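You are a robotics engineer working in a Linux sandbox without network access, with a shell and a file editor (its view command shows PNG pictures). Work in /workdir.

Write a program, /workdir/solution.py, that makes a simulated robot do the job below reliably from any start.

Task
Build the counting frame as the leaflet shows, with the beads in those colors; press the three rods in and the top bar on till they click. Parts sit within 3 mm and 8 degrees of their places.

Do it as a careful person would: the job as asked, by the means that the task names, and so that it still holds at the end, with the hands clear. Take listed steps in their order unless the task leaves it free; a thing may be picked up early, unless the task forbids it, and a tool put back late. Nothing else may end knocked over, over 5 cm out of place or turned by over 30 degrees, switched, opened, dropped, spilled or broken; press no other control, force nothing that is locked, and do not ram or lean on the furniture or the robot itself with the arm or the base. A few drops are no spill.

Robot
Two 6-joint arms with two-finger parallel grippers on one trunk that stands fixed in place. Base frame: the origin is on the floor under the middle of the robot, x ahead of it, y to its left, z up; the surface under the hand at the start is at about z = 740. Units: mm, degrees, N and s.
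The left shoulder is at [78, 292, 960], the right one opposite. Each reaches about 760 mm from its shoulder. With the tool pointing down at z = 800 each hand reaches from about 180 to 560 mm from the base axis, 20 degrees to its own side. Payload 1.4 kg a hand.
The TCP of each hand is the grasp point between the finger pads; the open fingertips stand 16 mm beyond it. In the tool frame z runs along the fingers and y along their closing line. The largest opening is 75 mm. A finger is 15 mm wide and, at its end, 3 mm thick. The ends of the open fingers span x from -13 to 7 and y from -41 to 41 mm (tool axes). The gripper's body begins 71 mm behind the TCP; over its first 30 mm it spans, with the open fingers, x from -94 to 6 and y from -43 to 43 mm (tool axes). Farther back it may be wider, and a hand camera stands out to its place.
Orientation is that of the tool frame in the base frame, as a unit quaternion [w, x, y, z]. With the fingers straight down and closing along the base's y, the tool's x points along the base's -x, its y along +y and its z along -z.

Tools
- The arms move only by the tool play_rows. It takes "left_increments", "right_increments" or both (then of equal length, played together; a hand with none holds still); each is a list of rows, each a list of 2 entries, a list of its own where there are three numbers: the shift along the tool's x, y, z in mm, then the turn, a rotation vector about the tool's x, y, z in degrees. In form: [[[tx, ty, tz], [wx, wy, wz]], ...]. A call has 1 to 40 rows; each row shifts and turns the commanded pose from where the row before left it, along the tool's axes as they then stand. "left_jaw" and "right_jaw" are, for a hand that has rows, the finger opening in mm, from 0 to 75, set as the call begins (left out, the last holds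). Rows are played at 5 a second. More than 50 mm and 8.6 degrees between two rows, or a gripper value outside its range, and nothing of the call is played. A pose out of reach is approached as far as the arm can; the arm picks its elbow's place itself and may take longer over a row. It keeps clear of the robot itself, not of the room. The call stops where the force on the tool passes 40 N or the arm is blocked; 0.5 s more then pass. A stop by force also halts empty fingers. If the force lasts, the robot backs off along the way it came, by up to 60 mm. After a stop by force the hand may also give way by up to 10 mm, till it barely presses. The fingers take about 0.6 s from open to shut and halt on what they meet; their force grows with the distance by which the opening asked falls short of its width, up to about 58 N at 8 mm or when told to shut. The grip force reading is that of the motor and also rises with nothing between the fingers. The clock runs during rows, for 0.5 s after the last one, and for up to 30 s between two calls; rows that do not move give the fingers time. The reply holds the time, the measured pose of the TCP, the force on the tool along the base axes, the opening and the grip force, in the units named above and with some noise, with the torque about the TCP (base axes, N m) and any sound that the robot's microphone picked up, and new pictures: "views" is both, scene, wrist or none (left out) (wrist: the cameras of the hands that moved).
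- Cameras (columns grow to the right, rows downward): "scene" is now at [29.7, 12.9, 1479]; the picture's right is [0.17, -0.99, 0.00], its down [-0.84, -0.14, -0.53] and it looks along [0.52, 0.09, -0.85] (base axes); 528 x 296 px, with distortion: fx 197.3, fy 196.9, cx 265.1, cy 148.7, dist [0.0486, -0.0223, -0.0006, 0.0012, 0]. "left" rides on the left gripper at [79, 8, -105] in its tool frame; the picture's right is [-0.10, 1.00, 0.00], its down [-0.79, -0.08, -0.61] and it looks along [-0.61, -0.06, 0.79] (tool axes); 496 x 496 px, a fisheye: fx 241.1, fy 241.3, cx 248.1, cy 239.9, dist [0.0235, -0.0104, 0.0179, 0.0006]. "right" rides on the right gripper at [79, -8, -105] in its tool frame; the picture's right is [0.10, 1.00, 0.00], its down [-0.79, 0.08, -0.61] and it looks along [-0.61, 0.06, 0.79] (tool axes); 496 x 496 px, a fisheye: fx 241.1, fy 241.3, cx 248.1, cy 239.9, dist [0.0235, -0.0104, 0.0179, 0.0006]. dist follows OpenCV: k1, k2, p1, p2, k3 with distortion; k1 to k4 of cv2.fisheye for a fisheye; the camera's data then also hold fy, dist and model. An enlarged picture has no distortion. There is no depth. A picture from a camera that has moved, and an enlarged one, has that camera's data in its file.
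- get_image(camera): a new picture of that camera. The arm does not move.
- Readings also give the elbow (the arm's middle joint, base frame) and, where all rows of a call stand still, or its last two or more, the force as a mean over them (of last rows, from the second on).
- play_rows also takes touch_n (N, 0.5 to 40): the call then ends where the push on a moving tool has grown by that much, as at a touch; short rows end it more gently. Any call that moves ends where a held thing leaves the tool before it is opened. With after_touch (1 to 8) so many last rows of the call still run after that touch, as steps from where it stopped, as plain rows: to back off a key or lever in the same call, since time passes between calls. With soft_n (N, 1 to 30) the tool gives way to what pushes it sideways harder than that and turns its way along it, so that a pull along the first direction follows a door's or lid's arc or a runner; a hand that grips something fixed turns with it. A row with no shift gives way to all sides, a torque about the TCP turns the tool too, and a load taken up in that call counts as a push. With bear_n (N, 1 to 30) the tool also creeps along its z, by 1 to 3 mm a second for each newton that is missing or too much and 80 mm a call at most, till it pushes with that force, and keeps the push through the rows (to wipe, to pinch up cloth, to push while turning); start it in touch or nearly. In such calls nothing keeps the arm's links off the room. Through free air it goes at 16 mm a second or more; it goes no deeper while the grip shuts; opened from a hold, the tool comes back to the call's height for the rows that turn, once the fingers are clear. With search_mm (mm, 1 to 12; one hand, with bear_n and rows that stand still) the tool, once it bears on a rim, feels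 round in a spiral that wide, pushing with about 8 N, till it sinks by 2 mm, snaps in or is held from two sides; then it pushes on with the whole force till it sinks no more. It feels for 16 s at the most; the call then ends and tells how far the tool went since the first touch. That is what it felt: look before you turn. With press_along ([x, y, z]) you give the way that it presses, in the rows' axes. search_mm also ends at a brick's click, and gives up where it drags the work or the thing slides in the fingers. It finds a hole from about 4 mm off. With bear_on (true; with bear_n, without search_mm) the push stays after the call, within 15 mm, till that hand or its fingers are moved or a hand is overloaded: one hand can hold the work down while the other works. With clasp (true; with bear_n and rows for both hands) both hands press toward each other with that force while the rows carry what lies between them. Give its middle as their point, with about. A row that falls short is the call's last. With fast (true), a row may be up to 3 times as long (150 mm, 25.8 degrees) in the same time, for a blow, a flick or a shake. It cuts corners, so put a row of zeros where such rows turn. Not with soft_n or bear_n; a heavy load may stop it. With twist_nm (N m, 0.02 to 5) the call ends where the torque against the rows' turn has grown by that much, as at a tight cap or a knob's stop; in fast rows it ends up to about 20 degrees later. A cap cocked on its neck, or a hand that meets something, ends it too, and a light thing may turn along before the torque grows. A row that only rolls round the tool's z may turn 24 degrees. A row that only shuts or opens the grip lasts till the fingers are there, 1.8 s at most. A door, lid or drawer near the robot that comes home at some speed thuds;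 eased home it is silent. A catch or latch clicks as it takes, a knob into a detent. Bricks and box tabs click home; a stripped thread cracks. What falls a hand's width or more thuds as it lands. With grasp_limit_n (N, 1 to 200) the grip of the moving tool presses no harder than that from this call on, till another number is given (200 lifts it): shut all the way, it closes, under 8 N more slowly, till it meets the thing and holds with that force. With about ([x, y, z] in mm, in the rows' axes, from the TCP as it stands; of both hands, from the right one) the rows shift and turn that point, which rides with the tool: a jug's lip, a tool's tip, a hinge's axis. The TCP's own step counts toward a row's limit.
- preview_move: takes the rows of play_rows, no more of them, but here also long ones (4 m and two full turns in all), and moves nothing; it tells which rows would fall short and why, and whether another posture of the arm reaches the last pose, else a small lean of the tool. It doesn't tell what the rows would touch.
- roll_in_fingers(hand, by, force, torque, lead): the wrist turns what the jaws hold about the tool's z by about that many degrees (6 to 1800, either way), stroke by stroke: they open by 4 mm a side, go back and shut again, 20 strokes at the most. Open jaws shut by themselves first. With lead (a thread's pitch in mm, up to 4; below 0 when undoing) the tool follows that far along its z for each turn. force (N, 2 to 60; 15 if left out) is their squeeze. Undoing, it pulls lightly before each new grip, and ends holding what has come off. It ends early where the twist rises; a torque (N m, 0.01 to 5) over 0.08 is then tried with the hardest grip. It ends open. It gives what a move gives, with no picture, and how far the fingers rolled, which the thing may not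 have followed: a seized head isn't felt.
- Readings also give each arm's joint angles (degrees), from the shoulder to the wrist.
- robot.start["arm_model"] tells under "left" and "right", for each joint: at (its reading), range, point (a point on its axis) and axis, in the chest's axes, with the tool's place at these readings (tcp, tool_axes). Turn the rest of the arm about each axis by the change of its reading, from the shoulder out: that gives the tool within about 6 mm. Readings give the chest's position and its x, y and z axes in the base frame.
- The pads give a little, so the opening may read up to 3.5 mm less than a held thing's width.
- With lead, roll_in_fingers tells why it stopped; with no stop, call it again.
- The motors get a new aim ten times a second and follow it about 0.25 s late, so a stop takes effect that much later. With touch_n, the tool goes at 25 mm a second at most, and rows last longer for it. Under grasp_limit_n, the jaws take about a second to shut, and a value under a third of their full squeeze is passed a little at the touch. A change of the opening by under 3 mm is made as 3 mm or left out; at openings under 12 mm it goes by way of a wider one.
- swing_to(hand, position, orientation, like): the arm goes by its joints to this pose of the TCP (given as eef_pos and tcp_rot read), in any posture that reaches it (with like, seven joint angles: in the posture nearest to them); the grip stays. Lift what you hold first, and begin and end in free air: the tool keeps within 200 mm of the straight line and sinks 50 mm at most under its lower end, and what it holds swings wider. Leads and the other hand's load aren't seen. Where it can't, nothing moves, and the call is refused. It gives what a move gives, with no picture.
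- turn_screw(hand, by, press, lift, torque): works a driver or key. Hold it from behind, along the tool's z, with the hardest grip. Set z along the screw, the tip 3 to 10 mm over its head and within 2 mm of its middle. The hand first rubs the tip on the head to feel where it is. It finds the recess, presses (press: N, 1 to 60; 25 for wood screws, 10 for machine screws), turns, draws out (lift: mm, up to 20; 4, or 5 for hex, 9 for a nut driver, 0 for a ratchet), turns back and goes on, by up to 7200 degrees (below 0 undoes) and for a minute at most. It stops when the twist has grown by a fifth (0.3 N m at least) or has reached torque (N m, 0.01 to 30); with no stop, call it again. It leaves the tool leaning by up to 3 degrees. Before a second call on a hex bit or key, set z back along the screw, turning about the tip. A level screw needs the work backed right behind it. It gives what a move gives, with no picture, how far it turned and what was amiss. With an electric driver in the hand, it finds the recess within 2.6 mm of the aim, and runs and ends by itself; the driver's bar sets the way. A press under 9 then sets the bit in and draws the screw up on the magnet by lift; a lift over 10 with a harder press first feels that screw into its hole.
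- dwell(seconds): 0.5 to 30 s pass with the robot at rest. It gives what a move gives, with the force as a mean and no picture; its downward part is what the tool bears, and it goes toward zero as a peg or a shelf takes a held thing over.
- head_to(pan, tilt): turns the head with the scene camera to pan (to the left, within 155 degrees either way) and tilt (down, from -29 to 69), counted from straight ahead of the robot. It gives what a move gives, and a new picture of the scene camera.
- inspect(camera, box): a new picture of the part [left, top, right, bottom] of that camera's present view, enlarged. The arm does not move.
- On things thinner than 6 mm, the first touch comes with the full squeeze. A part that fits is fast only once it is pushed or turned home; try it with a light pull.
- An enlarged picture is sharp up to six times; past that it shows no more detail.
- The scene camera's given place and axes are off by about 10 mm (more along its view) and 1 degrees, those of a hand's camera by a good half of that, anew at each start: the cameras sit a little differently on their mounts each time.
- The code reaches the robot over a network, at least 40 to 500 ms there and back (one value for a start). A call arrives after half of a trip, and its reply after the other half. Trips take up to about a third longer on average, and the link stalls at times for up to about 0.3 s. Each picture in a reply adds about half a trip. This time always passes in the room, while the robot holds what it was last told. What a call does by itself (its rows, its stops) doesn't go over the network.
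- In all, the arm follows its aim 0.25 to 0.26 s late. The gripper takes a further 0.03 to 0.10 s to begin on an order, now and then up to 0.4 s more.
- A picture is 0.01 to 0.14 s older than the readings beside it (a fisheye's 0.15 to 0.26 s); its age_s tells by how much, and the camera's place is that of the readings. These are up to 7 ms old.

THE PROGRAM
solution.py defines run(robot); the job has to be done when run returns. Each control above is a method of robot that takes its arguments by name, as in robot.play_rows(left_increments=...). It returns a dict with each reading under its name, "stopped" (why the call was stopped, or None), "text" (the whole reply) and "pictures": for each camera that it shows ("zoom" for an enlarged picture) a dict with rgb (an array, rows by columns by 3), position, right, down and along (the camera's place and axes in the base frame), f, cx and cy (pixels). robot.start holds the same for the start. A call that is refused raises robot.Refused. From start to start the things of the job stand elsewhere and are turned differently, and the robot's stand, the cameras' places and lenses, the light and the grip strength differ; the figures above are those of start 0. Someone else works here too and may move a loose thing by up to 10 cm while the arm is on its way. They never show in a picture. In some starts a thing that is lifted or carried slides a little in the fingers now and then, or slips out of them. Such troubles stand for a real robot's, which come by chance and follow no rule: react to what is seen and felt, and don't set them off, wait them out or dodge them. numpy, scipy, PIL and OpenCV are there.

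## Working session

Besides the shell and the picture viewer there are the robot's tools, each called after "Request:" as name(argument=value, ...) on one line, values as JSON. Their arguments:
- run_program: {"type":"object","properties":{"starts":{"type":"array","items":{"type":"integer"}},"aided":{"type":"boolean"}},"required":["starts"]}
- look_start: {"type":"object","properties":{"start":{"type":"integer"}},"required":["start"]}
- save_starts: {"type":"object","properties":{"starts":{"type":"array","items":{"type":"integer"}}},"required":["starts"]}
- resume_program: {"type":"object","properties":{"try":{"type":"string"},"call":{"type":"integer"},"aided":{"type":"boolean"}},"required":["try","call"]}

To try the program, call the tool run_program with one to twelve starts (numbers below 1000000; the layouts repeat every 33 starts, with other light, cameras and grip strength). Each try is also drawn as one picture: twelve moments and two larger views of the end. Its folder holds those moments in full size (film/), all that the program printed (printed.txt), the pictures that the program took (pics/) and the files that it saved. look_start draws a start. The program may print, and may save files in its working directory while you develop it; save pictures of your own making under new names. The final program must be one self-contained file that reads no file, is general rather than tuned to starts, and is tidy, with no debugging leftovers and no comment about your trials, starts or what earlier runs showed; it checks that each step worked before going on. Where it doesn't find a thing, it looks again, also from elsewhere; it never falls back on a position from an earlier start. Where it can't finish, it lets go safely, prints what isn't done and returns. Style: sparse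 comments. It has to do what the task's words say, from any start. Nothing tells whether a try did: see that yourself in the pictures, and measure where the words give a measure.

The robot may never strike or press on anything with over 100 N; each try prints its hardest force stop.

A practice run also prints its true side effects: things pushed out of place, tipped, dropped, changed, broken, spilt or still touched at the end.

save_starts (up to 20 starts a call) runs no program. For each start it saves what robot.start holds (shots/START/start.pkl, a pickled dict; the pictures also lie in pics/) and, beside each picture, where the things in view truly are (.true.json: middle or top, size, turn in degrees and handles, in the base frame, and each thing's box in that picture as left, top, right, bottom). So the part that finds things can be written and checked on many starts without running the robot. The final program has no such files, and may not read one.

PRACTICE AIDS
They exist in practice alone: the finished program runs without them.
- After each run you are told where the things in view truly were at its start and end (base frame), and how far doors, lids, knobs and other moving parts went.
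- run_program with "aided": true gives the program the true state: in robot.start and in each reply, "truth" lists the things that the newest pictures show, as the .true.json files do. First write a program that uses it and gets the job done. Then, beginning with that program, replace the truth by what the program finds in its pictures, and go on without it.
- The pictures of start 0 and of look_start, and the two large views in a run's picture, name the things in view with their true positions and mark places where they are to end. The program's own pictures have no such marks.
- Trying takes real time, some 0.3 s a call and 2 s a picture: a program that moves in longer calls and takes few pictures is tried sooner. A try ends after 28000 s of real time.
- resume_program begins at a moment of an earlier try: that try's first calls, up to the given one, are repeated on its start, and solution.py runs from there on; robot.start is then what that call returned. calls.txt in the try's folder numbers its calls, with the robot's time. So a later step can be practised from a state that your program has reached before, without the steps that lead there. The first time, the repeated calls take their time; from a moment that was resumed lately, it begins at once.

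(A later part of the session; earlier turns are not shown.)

```bash
cd /workdir && cat src/h_job.py
```

```text
# ---------------------------------------------------------------- the job

STEPS = ([("rod", c, 0) for c in range(3)]
         + [(colour, c, level) for c, colour in enumerate(COLUMNS) for level in range(4)]
         + [("beam", 1, 0)] + [("yellow", c, 0) for c in range(3)] + [("bar", 1, 0)])
PARKED = {name: frame((210, 470 * s, 1000), tool_turn(20 * s, 0)) for name, s in SIDE.items()}
SIGHTINGS = (((330, 170, 960), -15, 0), ((360, 20, 940), -70, 15),
             ((330, 280, 880), 0, -10), ((430, 240, 900), -20, 35))
IN_HAND = np.array([2, 0.3, 2, 0.7, 3, 0.7])
SWEEP = ((0, 2.5), (0.6, 2.5), (1.2, 2.5), (1.8, 2.5), (2.3, 2.2), (2.7, 1.6), (3.1, 1), (3.5, 0.4))
TRIES = 7


class Job(World):
    def __init__(self, robot):
        super().__init__(robot)
        self.fitted, self.busy, self.pics = {}, None, []

    # ------------------------------------------------------------ moving and looking

    def park(self, arm):
        if norm(arm.miss(PARKED[arm.name])) > 25:
            self.travel(arm, PARKED[arm.name], alone=False)

    def park_both(self):
        for arm in self.arms:
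            self.park(arm)

    def travel(self, arm, goal, gap=None, alone=True):
        for other in self.arms:
            if alone and other is not arm:
                self.park(other)
        body = Body(arm, max(arm.gap, gap or 0), arm.held, arm.held and arm.held.own)
        stops, room = route(arm, goal, body, self.balls())
        if room < 0: note(f"room{room:.0f}") #dbg
        if room < -12:
            raise Trouble("there is no clear way")
        qs = [arm.joints(chain(arm.name, q)[0])[0] for q in sweep(arm.name, stops, 30)]
        qs.insert(-1, 0.25 * qs[max(len(qs) - 2, 0)] + 0.75 * qs[-1])
        arm.go(qs, gap)

    def settle(self, arm, T, within, about=(0, 0, 0)):
        for _ in range(3):
            if norm(arm.miss(T, about) * (1, 1, 0.5)) > within:
                arm.line(T, 6)
        if norm(arm.miss(T, about)[:2]) > 2.5: note("m", arm.miss(T, about)) #dbg

    def look(self, arm, *things, others=0, closely=None):
        """Takes pictures, which have to show these things; returns how far off they were."""
        pic = self.photo(arm)
        self.pics = [pic]
        if closely is not None:
            corner = np.clip(pic.project(closely) - 80, 0, pic.size - 160)
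            self.pics.append(self.photo(arm, np.r_[corner, corner + 160]))
        before = [inv(arm.pose) @ t.pose for t in things]
        for thing in [t for t in self.in_view(pic) if t not in things][:others]:
            self.sight(arm, [pic], thing)
        for thing in things:
            least = 0.4 if thing is arm.held else 0.5
            fit = self.sight(arm, self.pics, thing, least)
            if not fit:
                note("retry", thing.kind, f"p{self.robot.n}") #dbg
                thing.loosen((6, 0, 6, 0, 10, 0) if thing is arm.held else SET_DOWN)
                self.belief.forget(arm.index[REST], 2.5 * WOBBLE, 0.7)
                fit = self.sight(arm, self.pics, thing, least)
            if not fit:
                raise Trouble(f"the {thing.kind} part is not where it was")
            if fit.share < least + 0.12: note(f"{thing.kind[:2]}{fit.share * 100:.0f}") #dbg
        off = max(norm((inv(arm.pose) @ t.pose - T)[:3, 3]) for t, T in zip(things, before))
        if off > 3: note(f"d{off:.0f}") #dbg
        return off

    def survey(self):
        self.park_both()
        whole, pics = self.scene_pictures()
        for thing in self.placed():
            if not self.sight(self.head, pics, thing, 0.55) and not self.hidden(self.head, whole, thing):
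                note("lost", thing.kind, thing.pose[:2, 3].round()) #dbg
                thing.lose()
        self.hints = []
        self.find(self.head, pics)
        self.map_clutter(whole)
        if self.lost(): note("missing", [t.kind for t in self.lost()]) #dbg

    def lookout(self, point):
        """An arm and a pose from which its camera looks freely at this point of the table."""
        balls, best = self.balls(), (np.inf, None, None)
        tall = balls[(balls[:, 2] > TABLE + 16) & (norm(balls[:, :3] - point, axis=1) > 25)]
        for arm in self.arms:
            body = Body(arm, 75, arm.held, arm.held and arm.held.own)
            for yaw, tilt, away, up in itertools.product(range(-60, 61, 20), (0, 20, 40), (0, 50, 110), (130, 200)):
                T = frame(point + spin(2, yaw) @ (-away, 0, up), tool_turn(yaw, tilt))
                eye = (T @ arm.nominal)[:3, 3]
                ray = unit(eye - point)
                if not -25 < np.degrees(np.arccos(ray[2])) - tilt < 25:
                    continue
                free = np.min(norm(np.cross(tall[:, :3] - point, ray), axis=1) - tall[:, 3], initial=25)
                cost = norm(eye - point) / 100 - free / 6 + 5 * bool(arm.held)
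                if cost < best[0]:
                    best = min(best, (cost + cost_at(arm, body, balls, [T]), arm, T), key=lambda view: view[0])
        return best[1:]

    def search(self, found):
        """Looks with the hands' cameras at likely places, then all over, till enough is found."""
        places = [p for _, kind, p in sorted(self.hints, key=lambda hint: -hint[0]) if self.lost(kind)][:6]
        places += [t.last for t in self.lost() if t.last is not None]
        places += [(x, y, 0) for x in (640, 480, 320) for y in (-80, 100, -260, 280)]
        missing = len(self.lost())
        for x, y, _ in places:
            if found():
                break
            arm, T = self.lookout(np.array([x, y, TABLE + 8]))
            note("search", round(x), round(y)) #dbg
            if arm:
                self.travel(arm, T, None if arm.held else 75)
                pic = self.photo(arm)
                for thing in self.in_view(pic)[:4]:
                    self.sight(arm, [pic], thing)
                self.find(arm, [pic])
        if len(self.lost()) < missing:
            self.park_both()
            self.map_clutter(self.photo(self.head))

    def calibrate(self, arm):
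        s = SIDE[arm.name]
        for i, (place, yaw, tilt) in enumerate(SIGHTINGS):
            self.travel(arm, frame(np.multiply(place, (1, s, 1)), tool_turn(yaw * s, tilt)), 75 if i < 2 else 36)
            pic = self.photo(arm)
            self.sight_fingers(arm, [pic])
            if i < 2:
                self.get_bearings(arm, pic)
            seen = [self.sight(arm, [pic], t) for t in self.in_view(self.placed_picture(arm, pic), 360)[:9]]
            if sum(map(bool, seen)) < 0.6 * len(seen): note(f"{sum(map(bool, seen))}/{len(seen)}") #dbg

    def recover(self):
        """Backs out of tight places, sees what the hands still hold, and looks at it all anew."""
        for arm in self.arms:
            arm.wait()
            if arm.held and not arm.grips(arm.held):
                note("DROPPED") #dbg
                arm.held.lose()
                arm.held = None
            if arm.way_out:
                (T, gap), arm.way_out = arm.way_out, None
                if not arm.held:
                    arm.wait(jaw=gap)
                arm.line(T)
        self.survey()

    # ------------------------------------------------------------ taking and laying down

    def approach(self, hold, gap):
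        """Brings the fingers to a thing, by sight."""
        arm, thing = hold.arm, hold.thing.holder or hold.thing
        if hold.cost > 5: note(f"{arm.name[0].upper()}{hold.key}c{hold.cost:.0f}".replace(" ", "")) #dbg
        self.travel(arm, hold.tool(1), gap)
        arm.way_out = (hold.tool(1), gap)
        for _ in range(3):
            try:
                off = self.look(arm, thing, others=2)
            except Trouble:
                self.doubt(thing)
                self.find(arm, self.pics)
                raise
            arm.line(hold.tool(0.7), 8)
            if off < 2.5:
                break
        arm.line(hold.tool(), 8)
        self.settle(arm, hold.tool(), 1.8)

    def grip(self, hold):
        hold.arm.wait(4, jaw=0)
        if not hold.arm.grips(hold.thing):
            hold.thing.lose()
            raise Trouble(f"the fingers missed the {hold.thing.kind} part")

    def take(self, hold):
        arm, thing = hold.arm, hold.thing
        self.approach(hold, OPEN[thing.shape])
        before = arm.pose
        self.grip(hold)
        own = inv(arm.pose) @ thing.pose
        y, z = np.array([0, 1, 0]), unit(own[:3, 2] * (1, 0, 1))
        thing.put(frame(own[:3, 3] * (1, 0, 1), np.c_[np.cross(y, z), y, z]), IN_HAND, arm)
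        thing.loosen(np.multiply((0.5, 0, 0.5, 0, 0, 0), norm(arm.miss(before) @ before[:3, :3] * (1, 0, 1))))
        arm.held, arm.tries = thing, 0
        arm.way_out = (raised(arm.pose, 42) if thing.kind == "rod" else shifted(arm.pose, hold.away), OPEN[thing.shape])
        self.back_out(arm)

    def back_out(self, arm):
        arm.line(arm.way_out[0], 10)
        arm.way_out = None

    def spots(self, arm, thing):
        """Poses where a thing could lie on the table clear of all else, the handiest first."""
        balls = self.balls(thing)
        others, ground = cKDTree(balls[balls[:, 2] < TABLE + 60, :2]), cKDTree(self.ground)
        found = []
        for x, y in self.ground[::7]:
            for yaw in (0,) if thing.shape == "bead" else range(0, 360 if thing.kind == "rod" else 180, 30):
                T = lying(thing.kind, x, y, yaw)
                P = carry(T, thing.model.balls[:, :3])[:, :2]
                room = others.query(P)[0].min()
                if room > 24 and ground.query(P)[0].max() < 8:
                    reach = np.hypot(x - 60, y - 300 * SIDE[arm.name])
                    found.append((abs(reach - 460) / 100 + abs(y) / 400 + 30 / min(room, 60), T))
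        return [T for _, T in sorted(found, key=lambda pair: pair[0])]

    def lay_for(self, arm, thing, G, seat=None):
        """A pose to lay a thing in with this grip, from where it can be brought to the seat."""
        balls, puts, tried = self.balls(thing), {}, []
        stand_in = Thing(thing.kind, Belief())
        for spot in self.spots(arm, thing):
            if any(norm((spot - T)[:3, 3]) < 30 and np.allclose(spot[:3, :3], T[:3, :3]) for T in tried):
                continue
            cost, T = best_lay(arm, thing, G, spot, balls)
            if cost < 5:
                stand_in.put(spot)
                if seat is None or plan(self.arms, [stand_in], seat, self.foot.pose, lambda _: balls, puts)[1]:
                    return T
                tried.append(spot)
                if len(tried) > 12:
                    break
        return None

    def lay_down(self, arm, T):
        thing = arm.held
        note("lay", T[:2, 3].round()) #dbg
        self.travel(arm, raised(T, 40) @ inv(thing.own))
        arm.way_out = (arm.pose, OPEN[thing.shape])
        pic = self.photo(arm)
        for seen in [thing] + self.in_view(pic)[:4]:
            self.sight(arm, [pic], seen, 0.4)
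        arm.line(raised(T, 10) @ inv(thing.own), 10)
        arm.line(raised(T, -1) @ inv(thing.own), 4)
        arm.wait(jaw=OPEN[thing.shape])
        thing.put(lying(thing.kind, *thing.pose[:2, 3], heading_of(T[:3, 2 * (thing.kind == "rod")])), SET_DOWN)
        arm.held = None
        self.back_out(arm)

    def relay(self, things, seat):
        """Moves one of these things to where it is handier, if it can."""
        for thing in things:
            options = holds(self.arms, thing, self.balls(thing))
            for hold in list({(h.arm, h.key): h for h in options[::-1]}.values())[::-1][:6]:
                T = self.lay_for(hold.arm, thing, hold.G, seat)
                if T is not None:
                    self.take(hold)
                    self.lay_down(hold.arm, best_lay(hold.arm, thing, inv(thing.own), T, self.balls())[1])
                    return True
        return False

    def rake(self, things):
        """Pulls one of these things nearer with the shut fingertips, if it can."""
        for thing in things:
            choice = thing.kind != "rod" and best_rake(self.arms, thing, self.balls(thing), self.ground)
            if choice:
                (hold, by, T), arm = choice, choice[0].arm
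                note("rake", thing.kind, thing.pose[:2, 3].round(), by[:2].round()) #dbg
                self.approach(hold, 0)
                arm.way_out = (shifted(hold.tool(1), by / 2), 0)
                pull = (shifted(hold.tool(), by), unit(by) - 3 * UP, int(norm(by) / 4))
                arm.press([(hold.tool(), -3 * UP, 4), pull], (7.8, 0, 16))
                arm.way_out = (raised(arm.pose, 35), 0)
                self.back_out(arm)
                thing.lose()
                thing.last = T[:3, 3]
                self.find(arm, [self.photo(arm)])
                self.survey()
                return True
        return False

    def haul(self):
        """Pulls the foot a little nearer by one of its posts."""
        choice = best_haul(self.arms, self.foot, self.balls(self.foot))
        if not choice:
            raise Trouble("the foot is out of reach")
        (hold, by, T), arm = choice, choice[0].arm
        note("haul", round(bar_reach(self.arms, self.foot.pose)), by[:2].round(), T[:2, 3].round(), round(yaw_of(T))) #dbg
        self.approach(hold, OPEN["foot"])
        self.grip(hold)
        way, goal = unit(by), shifted(arm.pose, by)
        arm.press([(arm.pose, 5 * way, 3), (goal, 6 * way, int(norm(by) / 4))])
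        for force in (8, 10, 12, 14):
            if arm.miss(goal) @ way > 6:
                arm.press([(goal, force * way, 3)])
        note(arm.miss(goal)) #dbg
        arm.press([(arm.pose, 0 * way, 4)])
        arm.way_out = (shifted(arm.pose, hold.away), OPEN["foot"])
        arm.wait(jaw=OPEN["foot"])
        self.back_out(arm)
        self.foot.put(T, (8, 8, 0.4, 0.3, 0.3, 4))
        self.survey()
        note(self.foot.pose[:2, 3].round(), round(yaw_of(self.foot.pose))) #dbg

    def is_awkward(self, thing):
        """Whether a part lies where the growing frame would put it out of reach."""
        built = joined([("foot", np.eye(4))] + [(step[0], seat_for(*step)) for step in STEPS[:-2]])
        later = [built.balls_at(self.foot.pose), self.balls(thing, self.foot, self.rack)]
        options = holds(self.arms, thing, np.vstack(later + [MODELS["rack"].balls_at(t.pose) for t in self.placed("rack")]))
        return not options or options[0].cost > 5

    def lay_out(self):
        """Moves the parts that would be hard to get at later."""
        self.empty_hands()
        self.find_foot()
        for thing in self.things:
            for _ in range(3):
                if thing.kind in ("foot", "rack", "rod") or thing.base is None or not self.is_awkward(thing):
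                    break
                note("behind", thing.kind, thing.pose[:2, 3].round()) #dbg
                if not (self.relay([thing], None) or self.rake([thing])):
                    break

    def find_foot(self):
        """Makes sure that the foot's place is known, and within reach."""
        for _ in range(6):
            self.search(lambda: self.foot.base is not None)
            if self.foot.base is None:
                raise Trouble("the foot can't be found")
            if bar_reach(self.arms, self.foot.pose) > (4 if self.fitted else 10):
                return
            self.empty_hands()
            self.haul()

    def fetch(self, kind, seat):
        """Returns an arm that holds such a part in a way that can bring it to the seat."""
        for arm in self.arms:
            if arm.held and (arm.held.kind != kind or arm.tries >= 2 or self.put_for(arm, seat)[0] == np.inf):
                self.put_away(arm)
            if arm.held:
                return arm

        def loose():
            return [t for t in self.things if t.kind == kind and t.base is not None
                    and t not in self.fitted.values() and (t.holder or t).base is not None]

        for _ in range(6):
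            self.search(loose)
            hold = plan(self.arms, loose(), seat, self.foot.pose, self.balls, {})[1]
            if hold:
                self.take(hold)
                return hold.arm
            if not (self.relay(loose(), seat) or self.rake(loose())):
                break
        if not loose():
            raise Trouble(f"a {kind} part can't be found")
        for thing in loose():
            self.doubt(thing)
        raise Trouble(f"no {kind} part is within reach")

    def put_away(self, arm):
        T = self.lay_for(arm, arm.held, inv(arm.held.own))
        if T is None:
            raise Trouble(f"there is no place to lay the {arm.held.kind} part down")
        self.lay_down(arm, T)

    # ------------------------------------------------------------ fitting

    def put_for(self, arm, seat):
        return best_put(arm, arm.held, inv(arm.held.own), seat, self.foot.pose, self.balls())

    def mount(self, arm, step):
        """Brings the held part to its seat on the frame and lets go of it."""
        thing, seat = arm.held, seat_for(*step)
        cost, yaw, choice = self.put_for(arm, seat)
        arm.tries += 1
        if cost == np.inf:
            raise Trouble(f"the {thing.kind} part can't be brought to its place like this")
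        top, gap = entry(thing, seat), WIDTH[thing.shape] + (16 if thing.kind == "rod" else 6)

        def aim(height, lean=0 * UP, aside=0):
            T = raised(self.foot.pose @ seat @ flat(0, 0, 0, yaw), height)
            return shifted(leaning(T, lean), aside) @ inv(thing.own)

        def height():
            point = ROD_END * (thing.kind == "rod")
            off = carry(thing.pose, point) - carry(self.foot.pose @ seat, point)
            return off[2] if norm(off[:2]) < 9 else top

        self.travel(arm, aim(top + 14))
        arm.way_out = (aim(top + 14), gap)
        (self.plug if thing.kind == "rod" else self.thread)(arm, aim, height, top, choice)
        arm.way_out = (backed(arm.pose) if thing.kind == "rod" else aim(top + 14), gap)
        arm.wait(jaw=gap)
        arm.held, self.fitted[step] = None, thing
        thing.put(seat, holder=self.foot)
        self.back_out(arm)

    def press_home(self, arm, clicks):
        """Presses the held part down ever harder, till more than so many clicks were heard."""
        T, about = arm.pose, arm.held.own[:3, 3]
        for force in range(6, 35, 4):
            if arm.clicks > clicks or norm(arm.miss(T, about)) > 6 + 0.8 * force:
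                break
            arm.press([(T, -force * UP, 4)], about)
        note(f"F{force - 4}") #dbg
        arm.press([(T, 0 * UP, 6)], about)
        return arm.clicks > clicks

    def thread(self, arm, aim, height, top, release):
        """Lowers a bead or a bar over the tips and down to where it is let go."""
        thing, clicks = arm.held, arm.clicks
        for _ in range(4):
            for _ in range(3):
                off = self.look(arm, thing, self.foot, closely=raised(thing.pose, -15)[:3, 3])
                arm.line(aim(top + 7), 5)
                if off < 1.5:
                    break
            self.settle(arm, aim(top + 7), 1.0)
            for level in sorted({max(top - 16, release), release}, reverse=True):
                arm.line(aim(level), 4 if level >= top - 16 else 8)
                for push in (1, 2, 3, 2, 3, 4):
                    if height() > top - 4:
                        way = unit(arm.miss(aim(top), thing.own[:3, 3]) * (1, 1, 0))
                        arm.press([(aim(top - 3), push * way - 2 * UP, 4)], thing.own[:3, 3])
                        note("n") #dbg
                if height() > level + 5:
                    arm.line(aim(level - 2), 4)
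                if height() > max(level + 5, (top - 15) * (thing.shape == "bead")):
                    note(f"stuck{top - height():.0f}") #dbg
                    break
            else:
                if thing.kind != "bar" or self.press_home(arm, clicks):
                    return
            arm.line(aim(top + 14), 8)
            thing.loosen(IN_HAND)
        raise Trouble(f"the {thing.kind} part doesn't go on")

    def plug(self, arm, aim, height, top, lean):
        """Sets a rod's leaning end on the rim of its hole, slides it in, rights it and presses."""
        rod, lean, clicks = arm.held, np.array(lean), arm.clicks
        way = unit(lean)
        for dither in (0, 0, 1.5, -1.5, 3, -3):
            side = dither * np.cross(UP, way)
            start = side - 5 * way
            for _ in range(3):
                arm.line(aim(top + 10, lean, start), 6)
                if self.look(arm, rod, self.foot, closely=carry(rod.pose, ROD_END + 10 * UP)) < 2:
                    break
            end = carry(rod.own, ROD_END)
            arm.line(aim(top + 4, lean, start), 3)
            self.settle(arm, aim(top + 4, lean, start), 1.2, end)
            idle = arm.bearing()
            arm.press([(aim(top, lean, start), 0 * UP, 3), (aim(top - 1, lean, start), -1.5 * UP, 2)], end)
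            for push, down in SWEEP:
                arm.press([(aim(top - 1, lean, side), push * way - down * UP, 3)], end)
                past = arm.miss(aim(top), end) @ way < -3 - push
                if past or push > 1.5 and arm.bearing() - idle < 3.3:
                    break
            note(f"s{push}:{-arm.miss(aim(top), end) @ way:.0f}:{arm.reply[arm.name + '_force'][2] - idle:.0f}") #dbg
            if not past:
                arm.press([(aim(top - 3), 1.5 * way - 3 * UP, 8), (aim(top - 6), -3 * UP, 3)], end)
            if height() < top - 3 and not past:
                arm.press([(aim(2), -3 * UP, 4)], end)
                if GIVE * (arm.bearing() - idle) + height() < top - 5 and self.press_home(arm, clicks):
                    return
            note(f"miss{height():.0f}") #dbg
            arm.line(raised(arm.pose, top + 12 - height()), 4)
            rod.loosen(IN_HAND / 2)
        raise Trouble("a rod doesn't go into its hole")

    def is_seated(self, arm, step):
        """Looks at a seat from the frame's long side, from several places if need be."""
        kind, seat = step[0], seat_for(*step)
        body, balls = Body(arm, max(arm.gap, 30)), self.balls()
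        square, upper = wrap(yaw_of(self.foot.pose) + 90, 180), raised(seat, half_height(kind))[:3, 3]
        for yaws in ((0, -15, 15, -30, 30), (25, 40, 10), (-25, -40, -10)):
            point = carry(self.foot.pose, upper)
            views = [(frame(point + spin(2, square + yaw) @ (-away, 0, up), tool_turn(square + yaw, 46)),
                      (abs(yaw - yaws[0]) + away + up) / 20)
                     for yaw in yaws for away in (60, 90) for up in (35, 60, 100)]
            cost, i = min((extra + cost_at(arm, body, balls, [T]), i) for i, (T, extra) in enumerate(views))
            if cost < np.inf:
                self.travel(arm, views[i][0], max(arm.gap, 30))
                self.look(arm, self.foot, closely=point if kind in BEADS else None)
                if self.shows_seated(arm, self.pics, kind, seat):
                    return True
        return False

    # ------------------------------------------------------------ the whole

    def begin(self):
        for arm in self.arms:
            arm.line(PARKED[arm.name], 30)
        self.robot.head_to(pan=-6, tilt=60)
        self.survey()
        for arm in self.arms:
            self.calibrate(arm)
        self.search(lambda: not self.lost())

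    def adopt(self, step):
        """Sees whether a part that slipped over its seat went there; what must click is taken anew."""
        seat = seat_for(*step)
        for thing in self.lost(step[0]):
            if (thing.last is not None and norm(thing.last[:2] - (self.foot.pose @ seat)[:2, 3]) < 20
                    and self.is_seated(self.busy, step)):
                note("adopted") #dbg
                if thing.kind in ("rod", "bar"):
                    thing.put(self.foot.pose @ raised(seat, 2), (1, 1, 2, 1, 1, 1))
                else:
                    self.fitted[step] = thing
                    thing.put(seat, holder=self.foot)
                return

    def do(self, step):
        self.find_foot()
        if step not in self.fitted:
            self.adopt(step)
        if step not in self.fitted:
            self.busy = self.fetch(step[0], seat_for(*step))
            self.mount(self.busy, step)
        if not self.is_seated(self.busy, step):
            self.fitted.pop(step).lose()
            raise Trouble(f"the {step[0]} part is not in its place")

    def persist(self, action, *arguments):
        """Does something, again and again after trouble; returns the last trouble if it fails."""
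        trouble = None
        for _ in range(TRIES):
            try:
                if trouble:
                    self.recover()
                action(*arguments)
                return None
            except (Trouble, self.robot.Refused) as error:
                note(f"\n  !! #{len(self.robot.log)} p{self.robot.n} {error} !!") #dbg
                trouble = error
        return trouble

    def empty_hands(self):
        for arm in self.arms:
            if arm.held:
                self.put_away(arm)

    def withdraw(self):
        self.empty_hands()
        self.park_both()

    def build(self):
        trouble = self.persist(self.begin) or self.persist(self.lay_out)
        for step in STEPS:
            note(f"|{STEPS.index(step)}") #dbg
            trouble = trouble or self.persist(self.do, step)
            if trouble:
                print(f"Not finished, as {trouble}. Still to be fitted:",
                      ", ".join(s[0] for s in STEPS[STEPS.index(step):]))
                break
        else:
            print("The counting frame is built.")
        self.persist(self.withdraw)


def run(robot):
    Job(robot).build()
```

```bash
cd /workdir && cat src/g_plan.py
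```

```text
# ---------------------------------------------------------------- keeping clear

SLAB_FRONT, SLAB_HEIGHTS = 172.0, (775.0, 875.0)


class Body:
    """A hand and its load, each solid with the room that it is to keep."""

    def __init__(self, arm, gap, load=None, grip=None):
        solids, margins = list(hand_solids(arm.name, round(gap))), [1.5, 2.5, 4] * 2 + [6] * 5
        floors = [0, 2, 4] * 2 + [5] * 5
        if load is not None:
            solids += [Solid(carry(grip, s.points)) for s in load.model.solids]
        extra = [5] * (len(solids) - len(margins))
        self.normals = np.vstack([s.normals for s in solids])
        self.offsets = np.concatenate([s.offsets - m for s, m in zip(solids, margins + extra)])
        self.starts = np.cumsum([0] + [len(s.offsets) for s in solids[:-1]])
        self.points = np.vstack([s.points for s in solids])
        self.floors = np.concatenate([np.full(len(s.points), f) for s, f in zip(solids, floors + extra)])

    def room(self, T, balls, tips=0.0):
        """The least room to spare with the tool at T; the fingertips are given so much more."""
        corners = carry(T, self.points)
        room = min(40.0, (corners[:, 2] - TABLE - np.where(self.floors, self.floors, -tips)).min())
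        x, y, z = corners.T
        room = min(room, np.max([x - SLAB_FRONT, SLAB_HEIGHTS[0] - z, z - SLAB_HEIGHTS[1]], 0).min(),
                   norm([x - 60, np.abs(y) - 300, z - 960], axis=0).min() - 80)
        near = balls[((balls[:, :3] > corners.min(0) - 30) & (balls[:, :3] < corners.max(0) + 30)).all(1)]
        if len(near):
            out = (near[:, :3] - T[:3, 3]) @ (T[:3, :3] @ self.normals.T) + self.offsets
            room = min(room, (np.maximum.reduceat(out, self.starts, 1).min(1) - near[:, 3]).min())
        return room


def forearm_room(hand, q, balls):
    """The room left by the forearm, the wrist's link and the wrist's outer motor."""
    _, elbow, wrist, hub = chain(hand, q)[1]
    out = spin(2, -SIDE[hand] * q[0]) @ spin(1, q[1:4].sum() - 180)[:, 0]
    limbs = ((elbow, wrist, 58), (wrist, hub, 50), (hub, hub + 85 * out, 48))
    near = balls[balls[:, 2] > min(b[2] for _, b, _ in limbs) - 100, :3]
    room = 40.0
    for a, b, r in limbs if len(near) else ():
        s = np.clip((near - a) @ (b - a) / norm(b - a) ** 2, 0, 1)
        room = min(room, norm(near - a - s[:, None] * (b - a), axis=1).min() - r - 6)
    return room


def within_reach(arm, T):
    for _ in range(25):
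        q, spare = arm.joints(T)
        if spare > 2:
            return T
        T = shifted(T, (6 if q[2] < 100 else -6) * unit((60, 300 * SIDE[arm.name], T[2, 3]) - T[:3, 3]))
    return None


def sweep(hand, stops, pace):
    """Joint angles through these stops, so many mm apart at the tool."""
    path = []
    for a, b in zip(stops, stops[1:]):
        poses = [chain(hand, a + (b - a) * s)[0] for s in (0, 0.25, 0.5, 0.75, 1)]
        steps = np.array([step_of(inv(A) @ B) for A, B in zip(poses, poses[1:])])
        n = int(4 * max(norm(steps[:, :3], axis=1).max() / pace,
                        norm(steps[:, 3:], axis=1).max() / min(7.5, pace / 3))) + 1
        path += [a + (b - a) * (i + 1) / n for i in range(n)]
    return path


def route(arm, goal, body, balls):
    """Stops (joint angles) of a low, clear way to the goal, and the room along it."""
    start, name = arm.pose, arm.name
    ends = np.array([start[:3, 3], goal[:3, 3]])
    rooms = np.array([body.room(T, balls) for T in (start, goal)])

    def ways():
        yield []
        for top in TABLE + np.array([70, 110, 150, 190, 230, 270, 330]):
            lifts = [raised(T, top - T[2, 3]) for T in (start, goal) if T[2, 3] < top]
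            yield from ([T] for T in lifts)
            yield from [lifts] * (len(lifts) == 2)
            for back in (50, 120):
                yield [shifted(raised(T, max(0, top - T[2, 3])), -back * unit(T[:3, 2] * (1, 1, 0)))
                       for T in (start, goal)]
        rng = np.random.default_rng(0)
        for _ in range(60):
            yield [shifted(T, rng.uniform((-110, -90, 0), (40, 90, 200))) for T in (start, goal)]

    best = (-np.inf, None)
    for vias in ways():
        vias = [within_reach(arm, T) for T in vias]
        if any(T is None for T in vias):
            continue
        stops, least = [solve(name, T)[0] for T in [start] + vias + [goal]], np.inf
        for q in sweep(name, stops, 14):
            T = chain(name, q)[0]
            wanted = min(14, (rooms + 0.2 * norm(ends - T[:3, 3], axis=1)).min() - 1.5)
            least = min(least, min(body.room(T, balls), forearm_room(name, q, balls)) - wanted)
            if least < best[0]:
                break
        if least > best[0]:
            best = (least, stops)
        if least >= 0:
            break
    return best[1], best[0]


# ---------------------------------------------------------------- ways to take and put

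WIDTH = {"bead": 34.0, "beam": 28.0, "bar": 28.0, "rod": 12.0, "foot": 20.0}
OPEN = {"bead": 48.0, "beam": 42.0, "bar": 42.0, "rod": 30.0, "foot": 40.0}
TILTS = (0, 10, 20, 28, 35, 40, 44, 48, 51)
ROD_TOP = ROD_FOOT + ROD
ROD_END = np.array([0, 0, -ROD / 2])
LEAN = 15.0
SHORT_GRIP = 20.0


def tool_at(point, yaw, tilt, pad):
    R = tool_turn(yaw, tilt)
    return frame(point - R @ pad, R)


def table_grasp(point, yaw, tilt):
    """The tool's pose with the fingertips on both sides of a part's middle, just over what it lies on."""
    s, c = np.sin(np.radians(tilt)), np.cos(np.radians(tilt))
    x, corner = 6 * s - 1, 7.8 if tilt > 0 else -4.1
    return tool_at(point, yaw, tilt, (x, 0, 16 - (min(point[2] - TABLE, 8.5) - 2.5 - (corner - x) * s) / c))


def cost_at(arm, body, balls, poses, tips=0.0):
    """What it costs an arm to be at these poses, in reach, posture and room."""
    costs = []
    for T in poses:
        q, spare = arm.joints(T, 2)
        if spare < 0:
            return np.inf
        costs.append(3 * np.exp(-spare / 8) + ((q[4] - 90) / 70) ** 2 + (q[5] / 130) ** 2
                     + max(0, q[2] - 140) / 10)
    room = forearm_room(arm.name, q, balls)
    for T in poses:
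        room = min(room, body.room(T, balls, tips))
        if room < 0:
            return np.inf
    return max(costs) + 4 * np.exp(-room / 2.5)


class Hold:
    """A way to take a thing: the tool's pose in the thing's frame, and where it comes from."""

    def __init__(self, arm, thing, T, away, key, cost):
        self.arm, self.thing, self.away, self.key, self.cost = arm, thing, away, key, cost
        self.G = inv(thing.pose) @ T

    def tool(self, share=0.0):
        return shifted(self.thing.pose @ self.G, share * self.away)


def grasps(thing, finely):
    """Tool poses round a thing, each with its way in, what is alike for putting, and a cost.

    A grip short of a bead's middle only serves to lay it nearer.
    """
    T = thing.pose
    if thing.shape == "bead" and lean_of(T) > 14:
        for side, tilt in itertools.product((0, 180, 12, 192, -12, 168), (-35, -25, -15) + TILTS):
            tool = table_grasp(T[:3, 3], heading_of(T[:3, 2]) + side, tilt)
            yield tool, 48 * UP, (side, tilt), 1 + abs(wrap(side, 180)) / 12
    elif thing.shape == "bead" and finely:
        for yaw, tilt, back in itertools.product(range(-90, 91, 3), range(30, 55, 2), (0, 14)):
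            ahead = spin(2, yaw)[:, 0]
            tool = shifted(table_grasp(T[:3, 3], yaw, tilt), (finely - 1) * (UP / 2 - 3 * ahead))
            yield tool, 28 * UP - back * ahead, tilt, 1 + SHORT_GRIP * (finely > 1)
    elif thing.shape == "bead":
        for yaw, tilt in itertools.product(range(-135, 136, 10), (-15,) + TILTS):
            yield table_grasp(T[:3, 3], yaw, tilt), 42 * UP, tilt, ((tilt - 20) / 35) ** 2
    elif thing.kind == "foot":
        for x, yaw, tilt, z in itertools.product((-POST_X, POST_X), range(-90, 91, 10), (45, 55, 62), (55, 70, 85)):
            tool = tool_at(carry(T, (x, 0, z)), yaw, tilt, (0, 0, 7))
            yield tool, 25 * UP - 60 * spin(2, yaw)[:, 0], x, (z - 55) / 15
    elif thing.kind != "rod":
        for side, tilt, off in itertools.product((0, 180), (-15,) + TILTS[:-1], (0, 21, -21, 61)):
            yaw = yaw_of(T) + side
            tool = table_grasp(T[:3, 3] - off * spin(2, yaw)[:, 0], yaw, tilt)
            yield tool, 45 * UP, (tilt, off), ((tilt - 10) / 40) ** 2 + abs(off) / 25
    elif lean_of(T) < 20:
        for yaw, tilt, z in itertools.product(range(-100, 101, 10), (35, 45, 55), (80, 92, 104)):
            tool = tool_at(carry(T, (0, 0, z - RACK_FLOOR - ROD / 2)), yaw, tilt, (-3, 0, 4))
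            yield tool, 25 * UP - 60 * spin(2, yaw)[:, 0], (tilt, z), ((tilt - 45) / 20) ** 2 + (z - 80) / 20
    else:
        for side, tilt, off in itertools.product((0, 180), (-35, -28, -15) + TILTS, (-12, 5, 18)):
            yaw = heading_of(T[:3, 2]) + side
            yield table_grasp(carry(T, (0, 0, off)), yaw, tilt), 42 * UP, (side, tilt, off), abs(off - 5) / 30


def holds(arms, thing, balls, finely=0):
    found = []
    for arm in arms:
        body = Body(arm, OPEN[thing.shape])
        for T, away, key, cost in grasps(thing, finely):
            path = [T, shifted(T, 0.4 * away), shifted(T, away)] + [raised(T, 35)] * (thing.kind == "rod")
            found.append(Hold(arm, thing, T, away, key, cost + cost_at(arm, body, balls, path[::-1], 12)))
    found = sorted((h for h in found if h.cost < np.inf), key=lambda h: h.cost)
    return found if found or finely > 3 or thing.shape != "bead" else holds(arms, thing, balls, finely + 1)


def entry(thing, seat):
    """How far over its seat a part first meets the frame."""
    top = {"rod": PLATE, "bead": ROD_TOP}.get(thing.shape, POST_TOP)
    return top + half_height(thing.kind) - seat[2, 3]


def leaning(T, lean):
    """A rod at T with its top leant by so many degrees, as a level vector, about its lower end."""
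    end = carry(T, ROD_END)
    return frame(end, turn(np.cross(UP, lean))) @ shifted(T, -end)


def backed(T):
    return shifted(T, -45 * unit(T[:3, 2] * (1, 1, 0)))


def rod_leans(arm, T, balls):
    """Leans for a rod at T that are clear of the frame, best across the plane of the arm."""
    heading = -SIDE[arm.name] * arm.joints(frame(T[:3, 3], DOWN))[0][0]
    for off, side in itertools.product((0, 15, -15, 30, -30), (90, -90)):
        lean = LEAN * spin(2, heading + side + off)[:, 0]
        rod = np.vstack([carry(leaning(T, lean * s), MODELS["rod"].balls[4:, :3]) for s in (0.6, 0.85, 1.1)])
        if (norm(rod[:, None] - balls[:, :3], axis=2) - balls[:, 3]).min() > 8:
            yield lean, abs(off) / 25


def best_put(arm, thing, G, seat, foot, balls):
    """The cost, the part's turn, and its height at release (for a rod, its lean) at a seat."""
    body, top, best = Body(arm, WIDTH[thing.shape] + 6), entry(thing, seat), (np.inf, -1, 0)
    leans = list(rod_leans(arm, raised(foot @ seat, top), balls)) if thing.kind == "rod" else []
    most = {"bead": top - 20, "beam": 20}.get(thing.shape, 0)
    for yaw in range(0, 360, 180 if thing.shape in ("beam", "bar") else 10):
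        T = foot @ seat @ flat(0, 0, 0, yaw)
        poses = [raised(T, z) @ G for z in (top + 14, (top + most) / 2, most)]
        if thing.kind == "rod":
            poses.append(backed(T @ G))
        cost = cost_at(arm, body, balls, poses)
        if cost >= best[0]:
            continue
        for lean, extra in leans:
            leant = [leaning(raised(T, z), lean * s) @ G for z, s in ((top + 10, 1), (top, 1), (top, 0.5))]
            best = min(best, (max(cost, cost_at(arm, body, balls, leant)) + extra, yaw, tuple(lean)))
        for z in [] if thing.kind == "rod" else list(np.arange(most, 1, -8)) + [0]:
            cost = max(cost, cost_at(arm, body, balls, [raised(T, z) @ G]))
            if cost >= best[0]:
                break
            best = min(best, (cost + (max(0, z - 40) / 25 if thing.shape == "bead" else z / 10), yaw, z))
    return best


def best_lay(arm, thing, G, spot, balls):
    """The cost of laying a part at this spot of the table, and its pose there, aslant if need be."""
    body, best = Body(arm, OPEN[thing.shape]), (np.inf, spot)
    slants = {"bead": (0, 180, 25, -25, 205, 155), "rod": (0, 12, -12, 22, -22)}.get(thing.shape, (0,))
    for slant, yaw in itertools.product(slants, range(0, 360, 15 if thing.shape == "bead" else 180)):
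        cost = abs(wrap(slant, 180)) / 12
        if cost < best[0]:
            T = resting(thing.kind, spot @ flat(0, 0, 0, yaw) @ frame(R=turn(slant * G[:3, 1])))
            cost += cost_at(arm, body, balls, [raised(T, z) @ G for z in (40, 15, 2)], 12)
            best = (cost, T) if cost < best[0] else best
    return best


def plan(arms, things, seat, foot, balls_without, puts):
    """The best hold by which one of these things can be brought straight to a seat."""
    best = (np.inf, None)
    for thing in things:
        balls = balls_without(thing)
        for hold in holds(arms, thing, balls):
            if hold.cost >= min(best[0], SHORT_GRIP):
                break
            key = (hold.arm, hold.key, thing.shape == "bead" or thing)
            if key not in puts:
                puts[key] = best_put(hold.arm, thing, hold.G, seat, foot, balls)[0]
            if hold.cost + puts[key] < best[0]:
                best = (hold.cost + puts[key], hold)
    return best


# ---------------------------------------------------------------- ways to pull things nearer

GYRATION = 85.0


def dragged(T, point, by):
    """The poses that a thing at T goes through as this point of it is pulled over the table."""
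    n = int(norm(by) / 12) + 1
    for _ in range(n):
        lever = np.cross(UP, T[:3, :3] @ point) / GYRATION
        move = np.linalg.solve(np.eye(3) + np.outer(lever, lever), by / n)
        T = frame(T[:3, 3] + move, spin(2, np.degrees(lever @ move / GYRATION)) @ T[:3, :3])
        yield T


def room_on_table(thing, poses, balls):
    """The least level room between a thing at these poses and what else lies there."""
    low = balls[balls[:, 2] < TABLE + 40]
    P = np.vstack([thing.model.balls_at(T) for T in poses])
    P = P[P[:, 2] < TABLE + 40]
    far, i = cKDTree(low[:, :2]).query(P[:, :2])
    return (far - low[i, 3] - P[:, 3]).min()


def hooks(thing, yaw, tilt):
    """Points of a part, in a hole or past its far edge, where a fingertip can catch it."""
    if thing.shape == "bead" and lean_of(thing.pose) > 14:
        return [tuple((20 * spin(2, yaw)[:, 0] + 6 * UP) @ thing.pose[:3, :3])]
    if thing.kind == "bar":
        across = spin(2, yaw)[:, 0] @ thing.pose[:3, 1]
        y = 17 * np.sign(across) + 11.5 * np.tan(np.radians(tilt)) * across
        return [(x, y, -3) for x in (-65, 0, 65) if abs(across) > 0.8]
    return [(x, 0, half_height(thing.kind) - 7) for x in ((-POST_X, 0, POST_X) if thing.kind == "beam" else (0,))]


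def hook_holds(arms, thing, balls):
    """For each point that a fingertip can catch, the ways to do so and their headings."""
    found = {}
    for arm in arms:
        shut = Body(arm, 0)
        for yaw, tilt, roll in itertools.product(range(-90, 91, 6), range(30, 59, 4), (0, -35, 35, -70, 70)):
            R = tool_turn(yaw, tilt) @ spin(2, roll)
            for point in hooks(thing, yaw, tilt):
                T = frame(carry(thing.pose, point) - R @ (7.8, -2.8 * np.sign(roll), 16), R)
                cost = cost_at(arm, shut, balls, [raised(T, 25), T], 12) + abs(roll) / 70
                if cost < np.inf:
                    found.setdefault(round(point[0] / 50), []).append(Hold(arm, thing, T, 25 * UP, (yaw, point), cost))
    return [sorted(options, key=lambda hold: hold.cost) for options in found.values()]


def best_rake(arms, thing, balls, ground):
    """A hold for the shut fingertips, a pull and the part's pose after it, to where it can be taken."""
    found, stand_in, shut = [], Thing(thing.kind, Belief()), {arm: Body(arm, 0) for arm in arms}
    near = min(8, room_on_table(thing, [thing.pose], balls) - 2)
    lengths, aside = ((30, 60), 25) if thing.kind == "bar" else ((20, 40, 60, 85, 115, 150), 80)
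    for options, length, way in itertools.product(hook_holds(arms, thing, balls), lengths, range(-105, 106, 15)):
        by = -length * spin(2, way)[:, 0]
        poses = list(dragged(thing.pose, options[0].key[1], by))
        if room_on_table(thing, poses, balls) < near or norm(ground - poses[-1][:2, 3], axis=1).min() > 15:
            continue
        for hold in [hold for hold in options if abs(hold.key[0] - way) < aside][:25]:
            path = [shifted(hold.tool(), s * by) for s in (0.25, 0.5, 0.75, 1)]
            cost = max(hold.cost, cost_at(hold.arm, shut[hold.arm], balls, path, 12))
            if cost < np.inf:
                gain = by @ unit((60, 300 * SIDE[hold.arm.name], TABLE) - thing.pose[:3, 3])
                found.append((cost + abs(hold.key[0] - way) / 60 - gain / 30, hold, by, poses[-1]))
                break
    best = (np.inf, None)
    for cost, hold, by, T in sorted(found, key=lambda rake: rake[0])[:30]:
        stand_in.put(T)
        then = min([h.cost for h in holds(arms, stand_in, balls)] + [12])
        if cost + then < best[0]:
            best = (cost + then, (hold, by, T))
        if then < 2.5:
            break
    return best[1]


def bar_reach(arms, foot):
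    """The reach to spare where the long parts are held over the posts."""
    return max(arm.joints(tool_at(carry(foot, (0, 0, POST_TOP + 22)), yaw_of(foot) + side, tilt, (3, 0, 12)))[1]
               for arm in arms for side in (0, 180) for tilt in (10, 28, 40, 48))


def best_haul(arms, foot, balls):
    """A hold on a post, a pull and the foot's pose after it, that bring the frame within reach."""
    options = holds(arms, foot, np.vstack([balls, foot.model.balls_at(foot.pose)]))
    best = (np.inf, None)
    for hold in {(h.arm, h.key): h for h in options[::-1]}.values():
        for length, way in itertools.product((20, 32, 45), range(120, 241, 20)):
            by = length * spin(2, way)[:, 0]
            poses = list(dragged(foot.pose, (hold.key, 0, 0), by))
            path = [shifted(hold.tool(s), by) for s in (0, 1)]
            cost = (hold.cost + cost_at(hold.arm, Body(hold.arm, OPEN["foot"]), balls, path) + length / 30
                    - min(bar_reach(arms, poses[-1]), 30) / 3 + max(0, 5 - room_on_table(foot, poses, balls)) / 3)
            if cost < best[0]:
                best = (cost, (hold, by, poses[-1]))
    return best[1]
```

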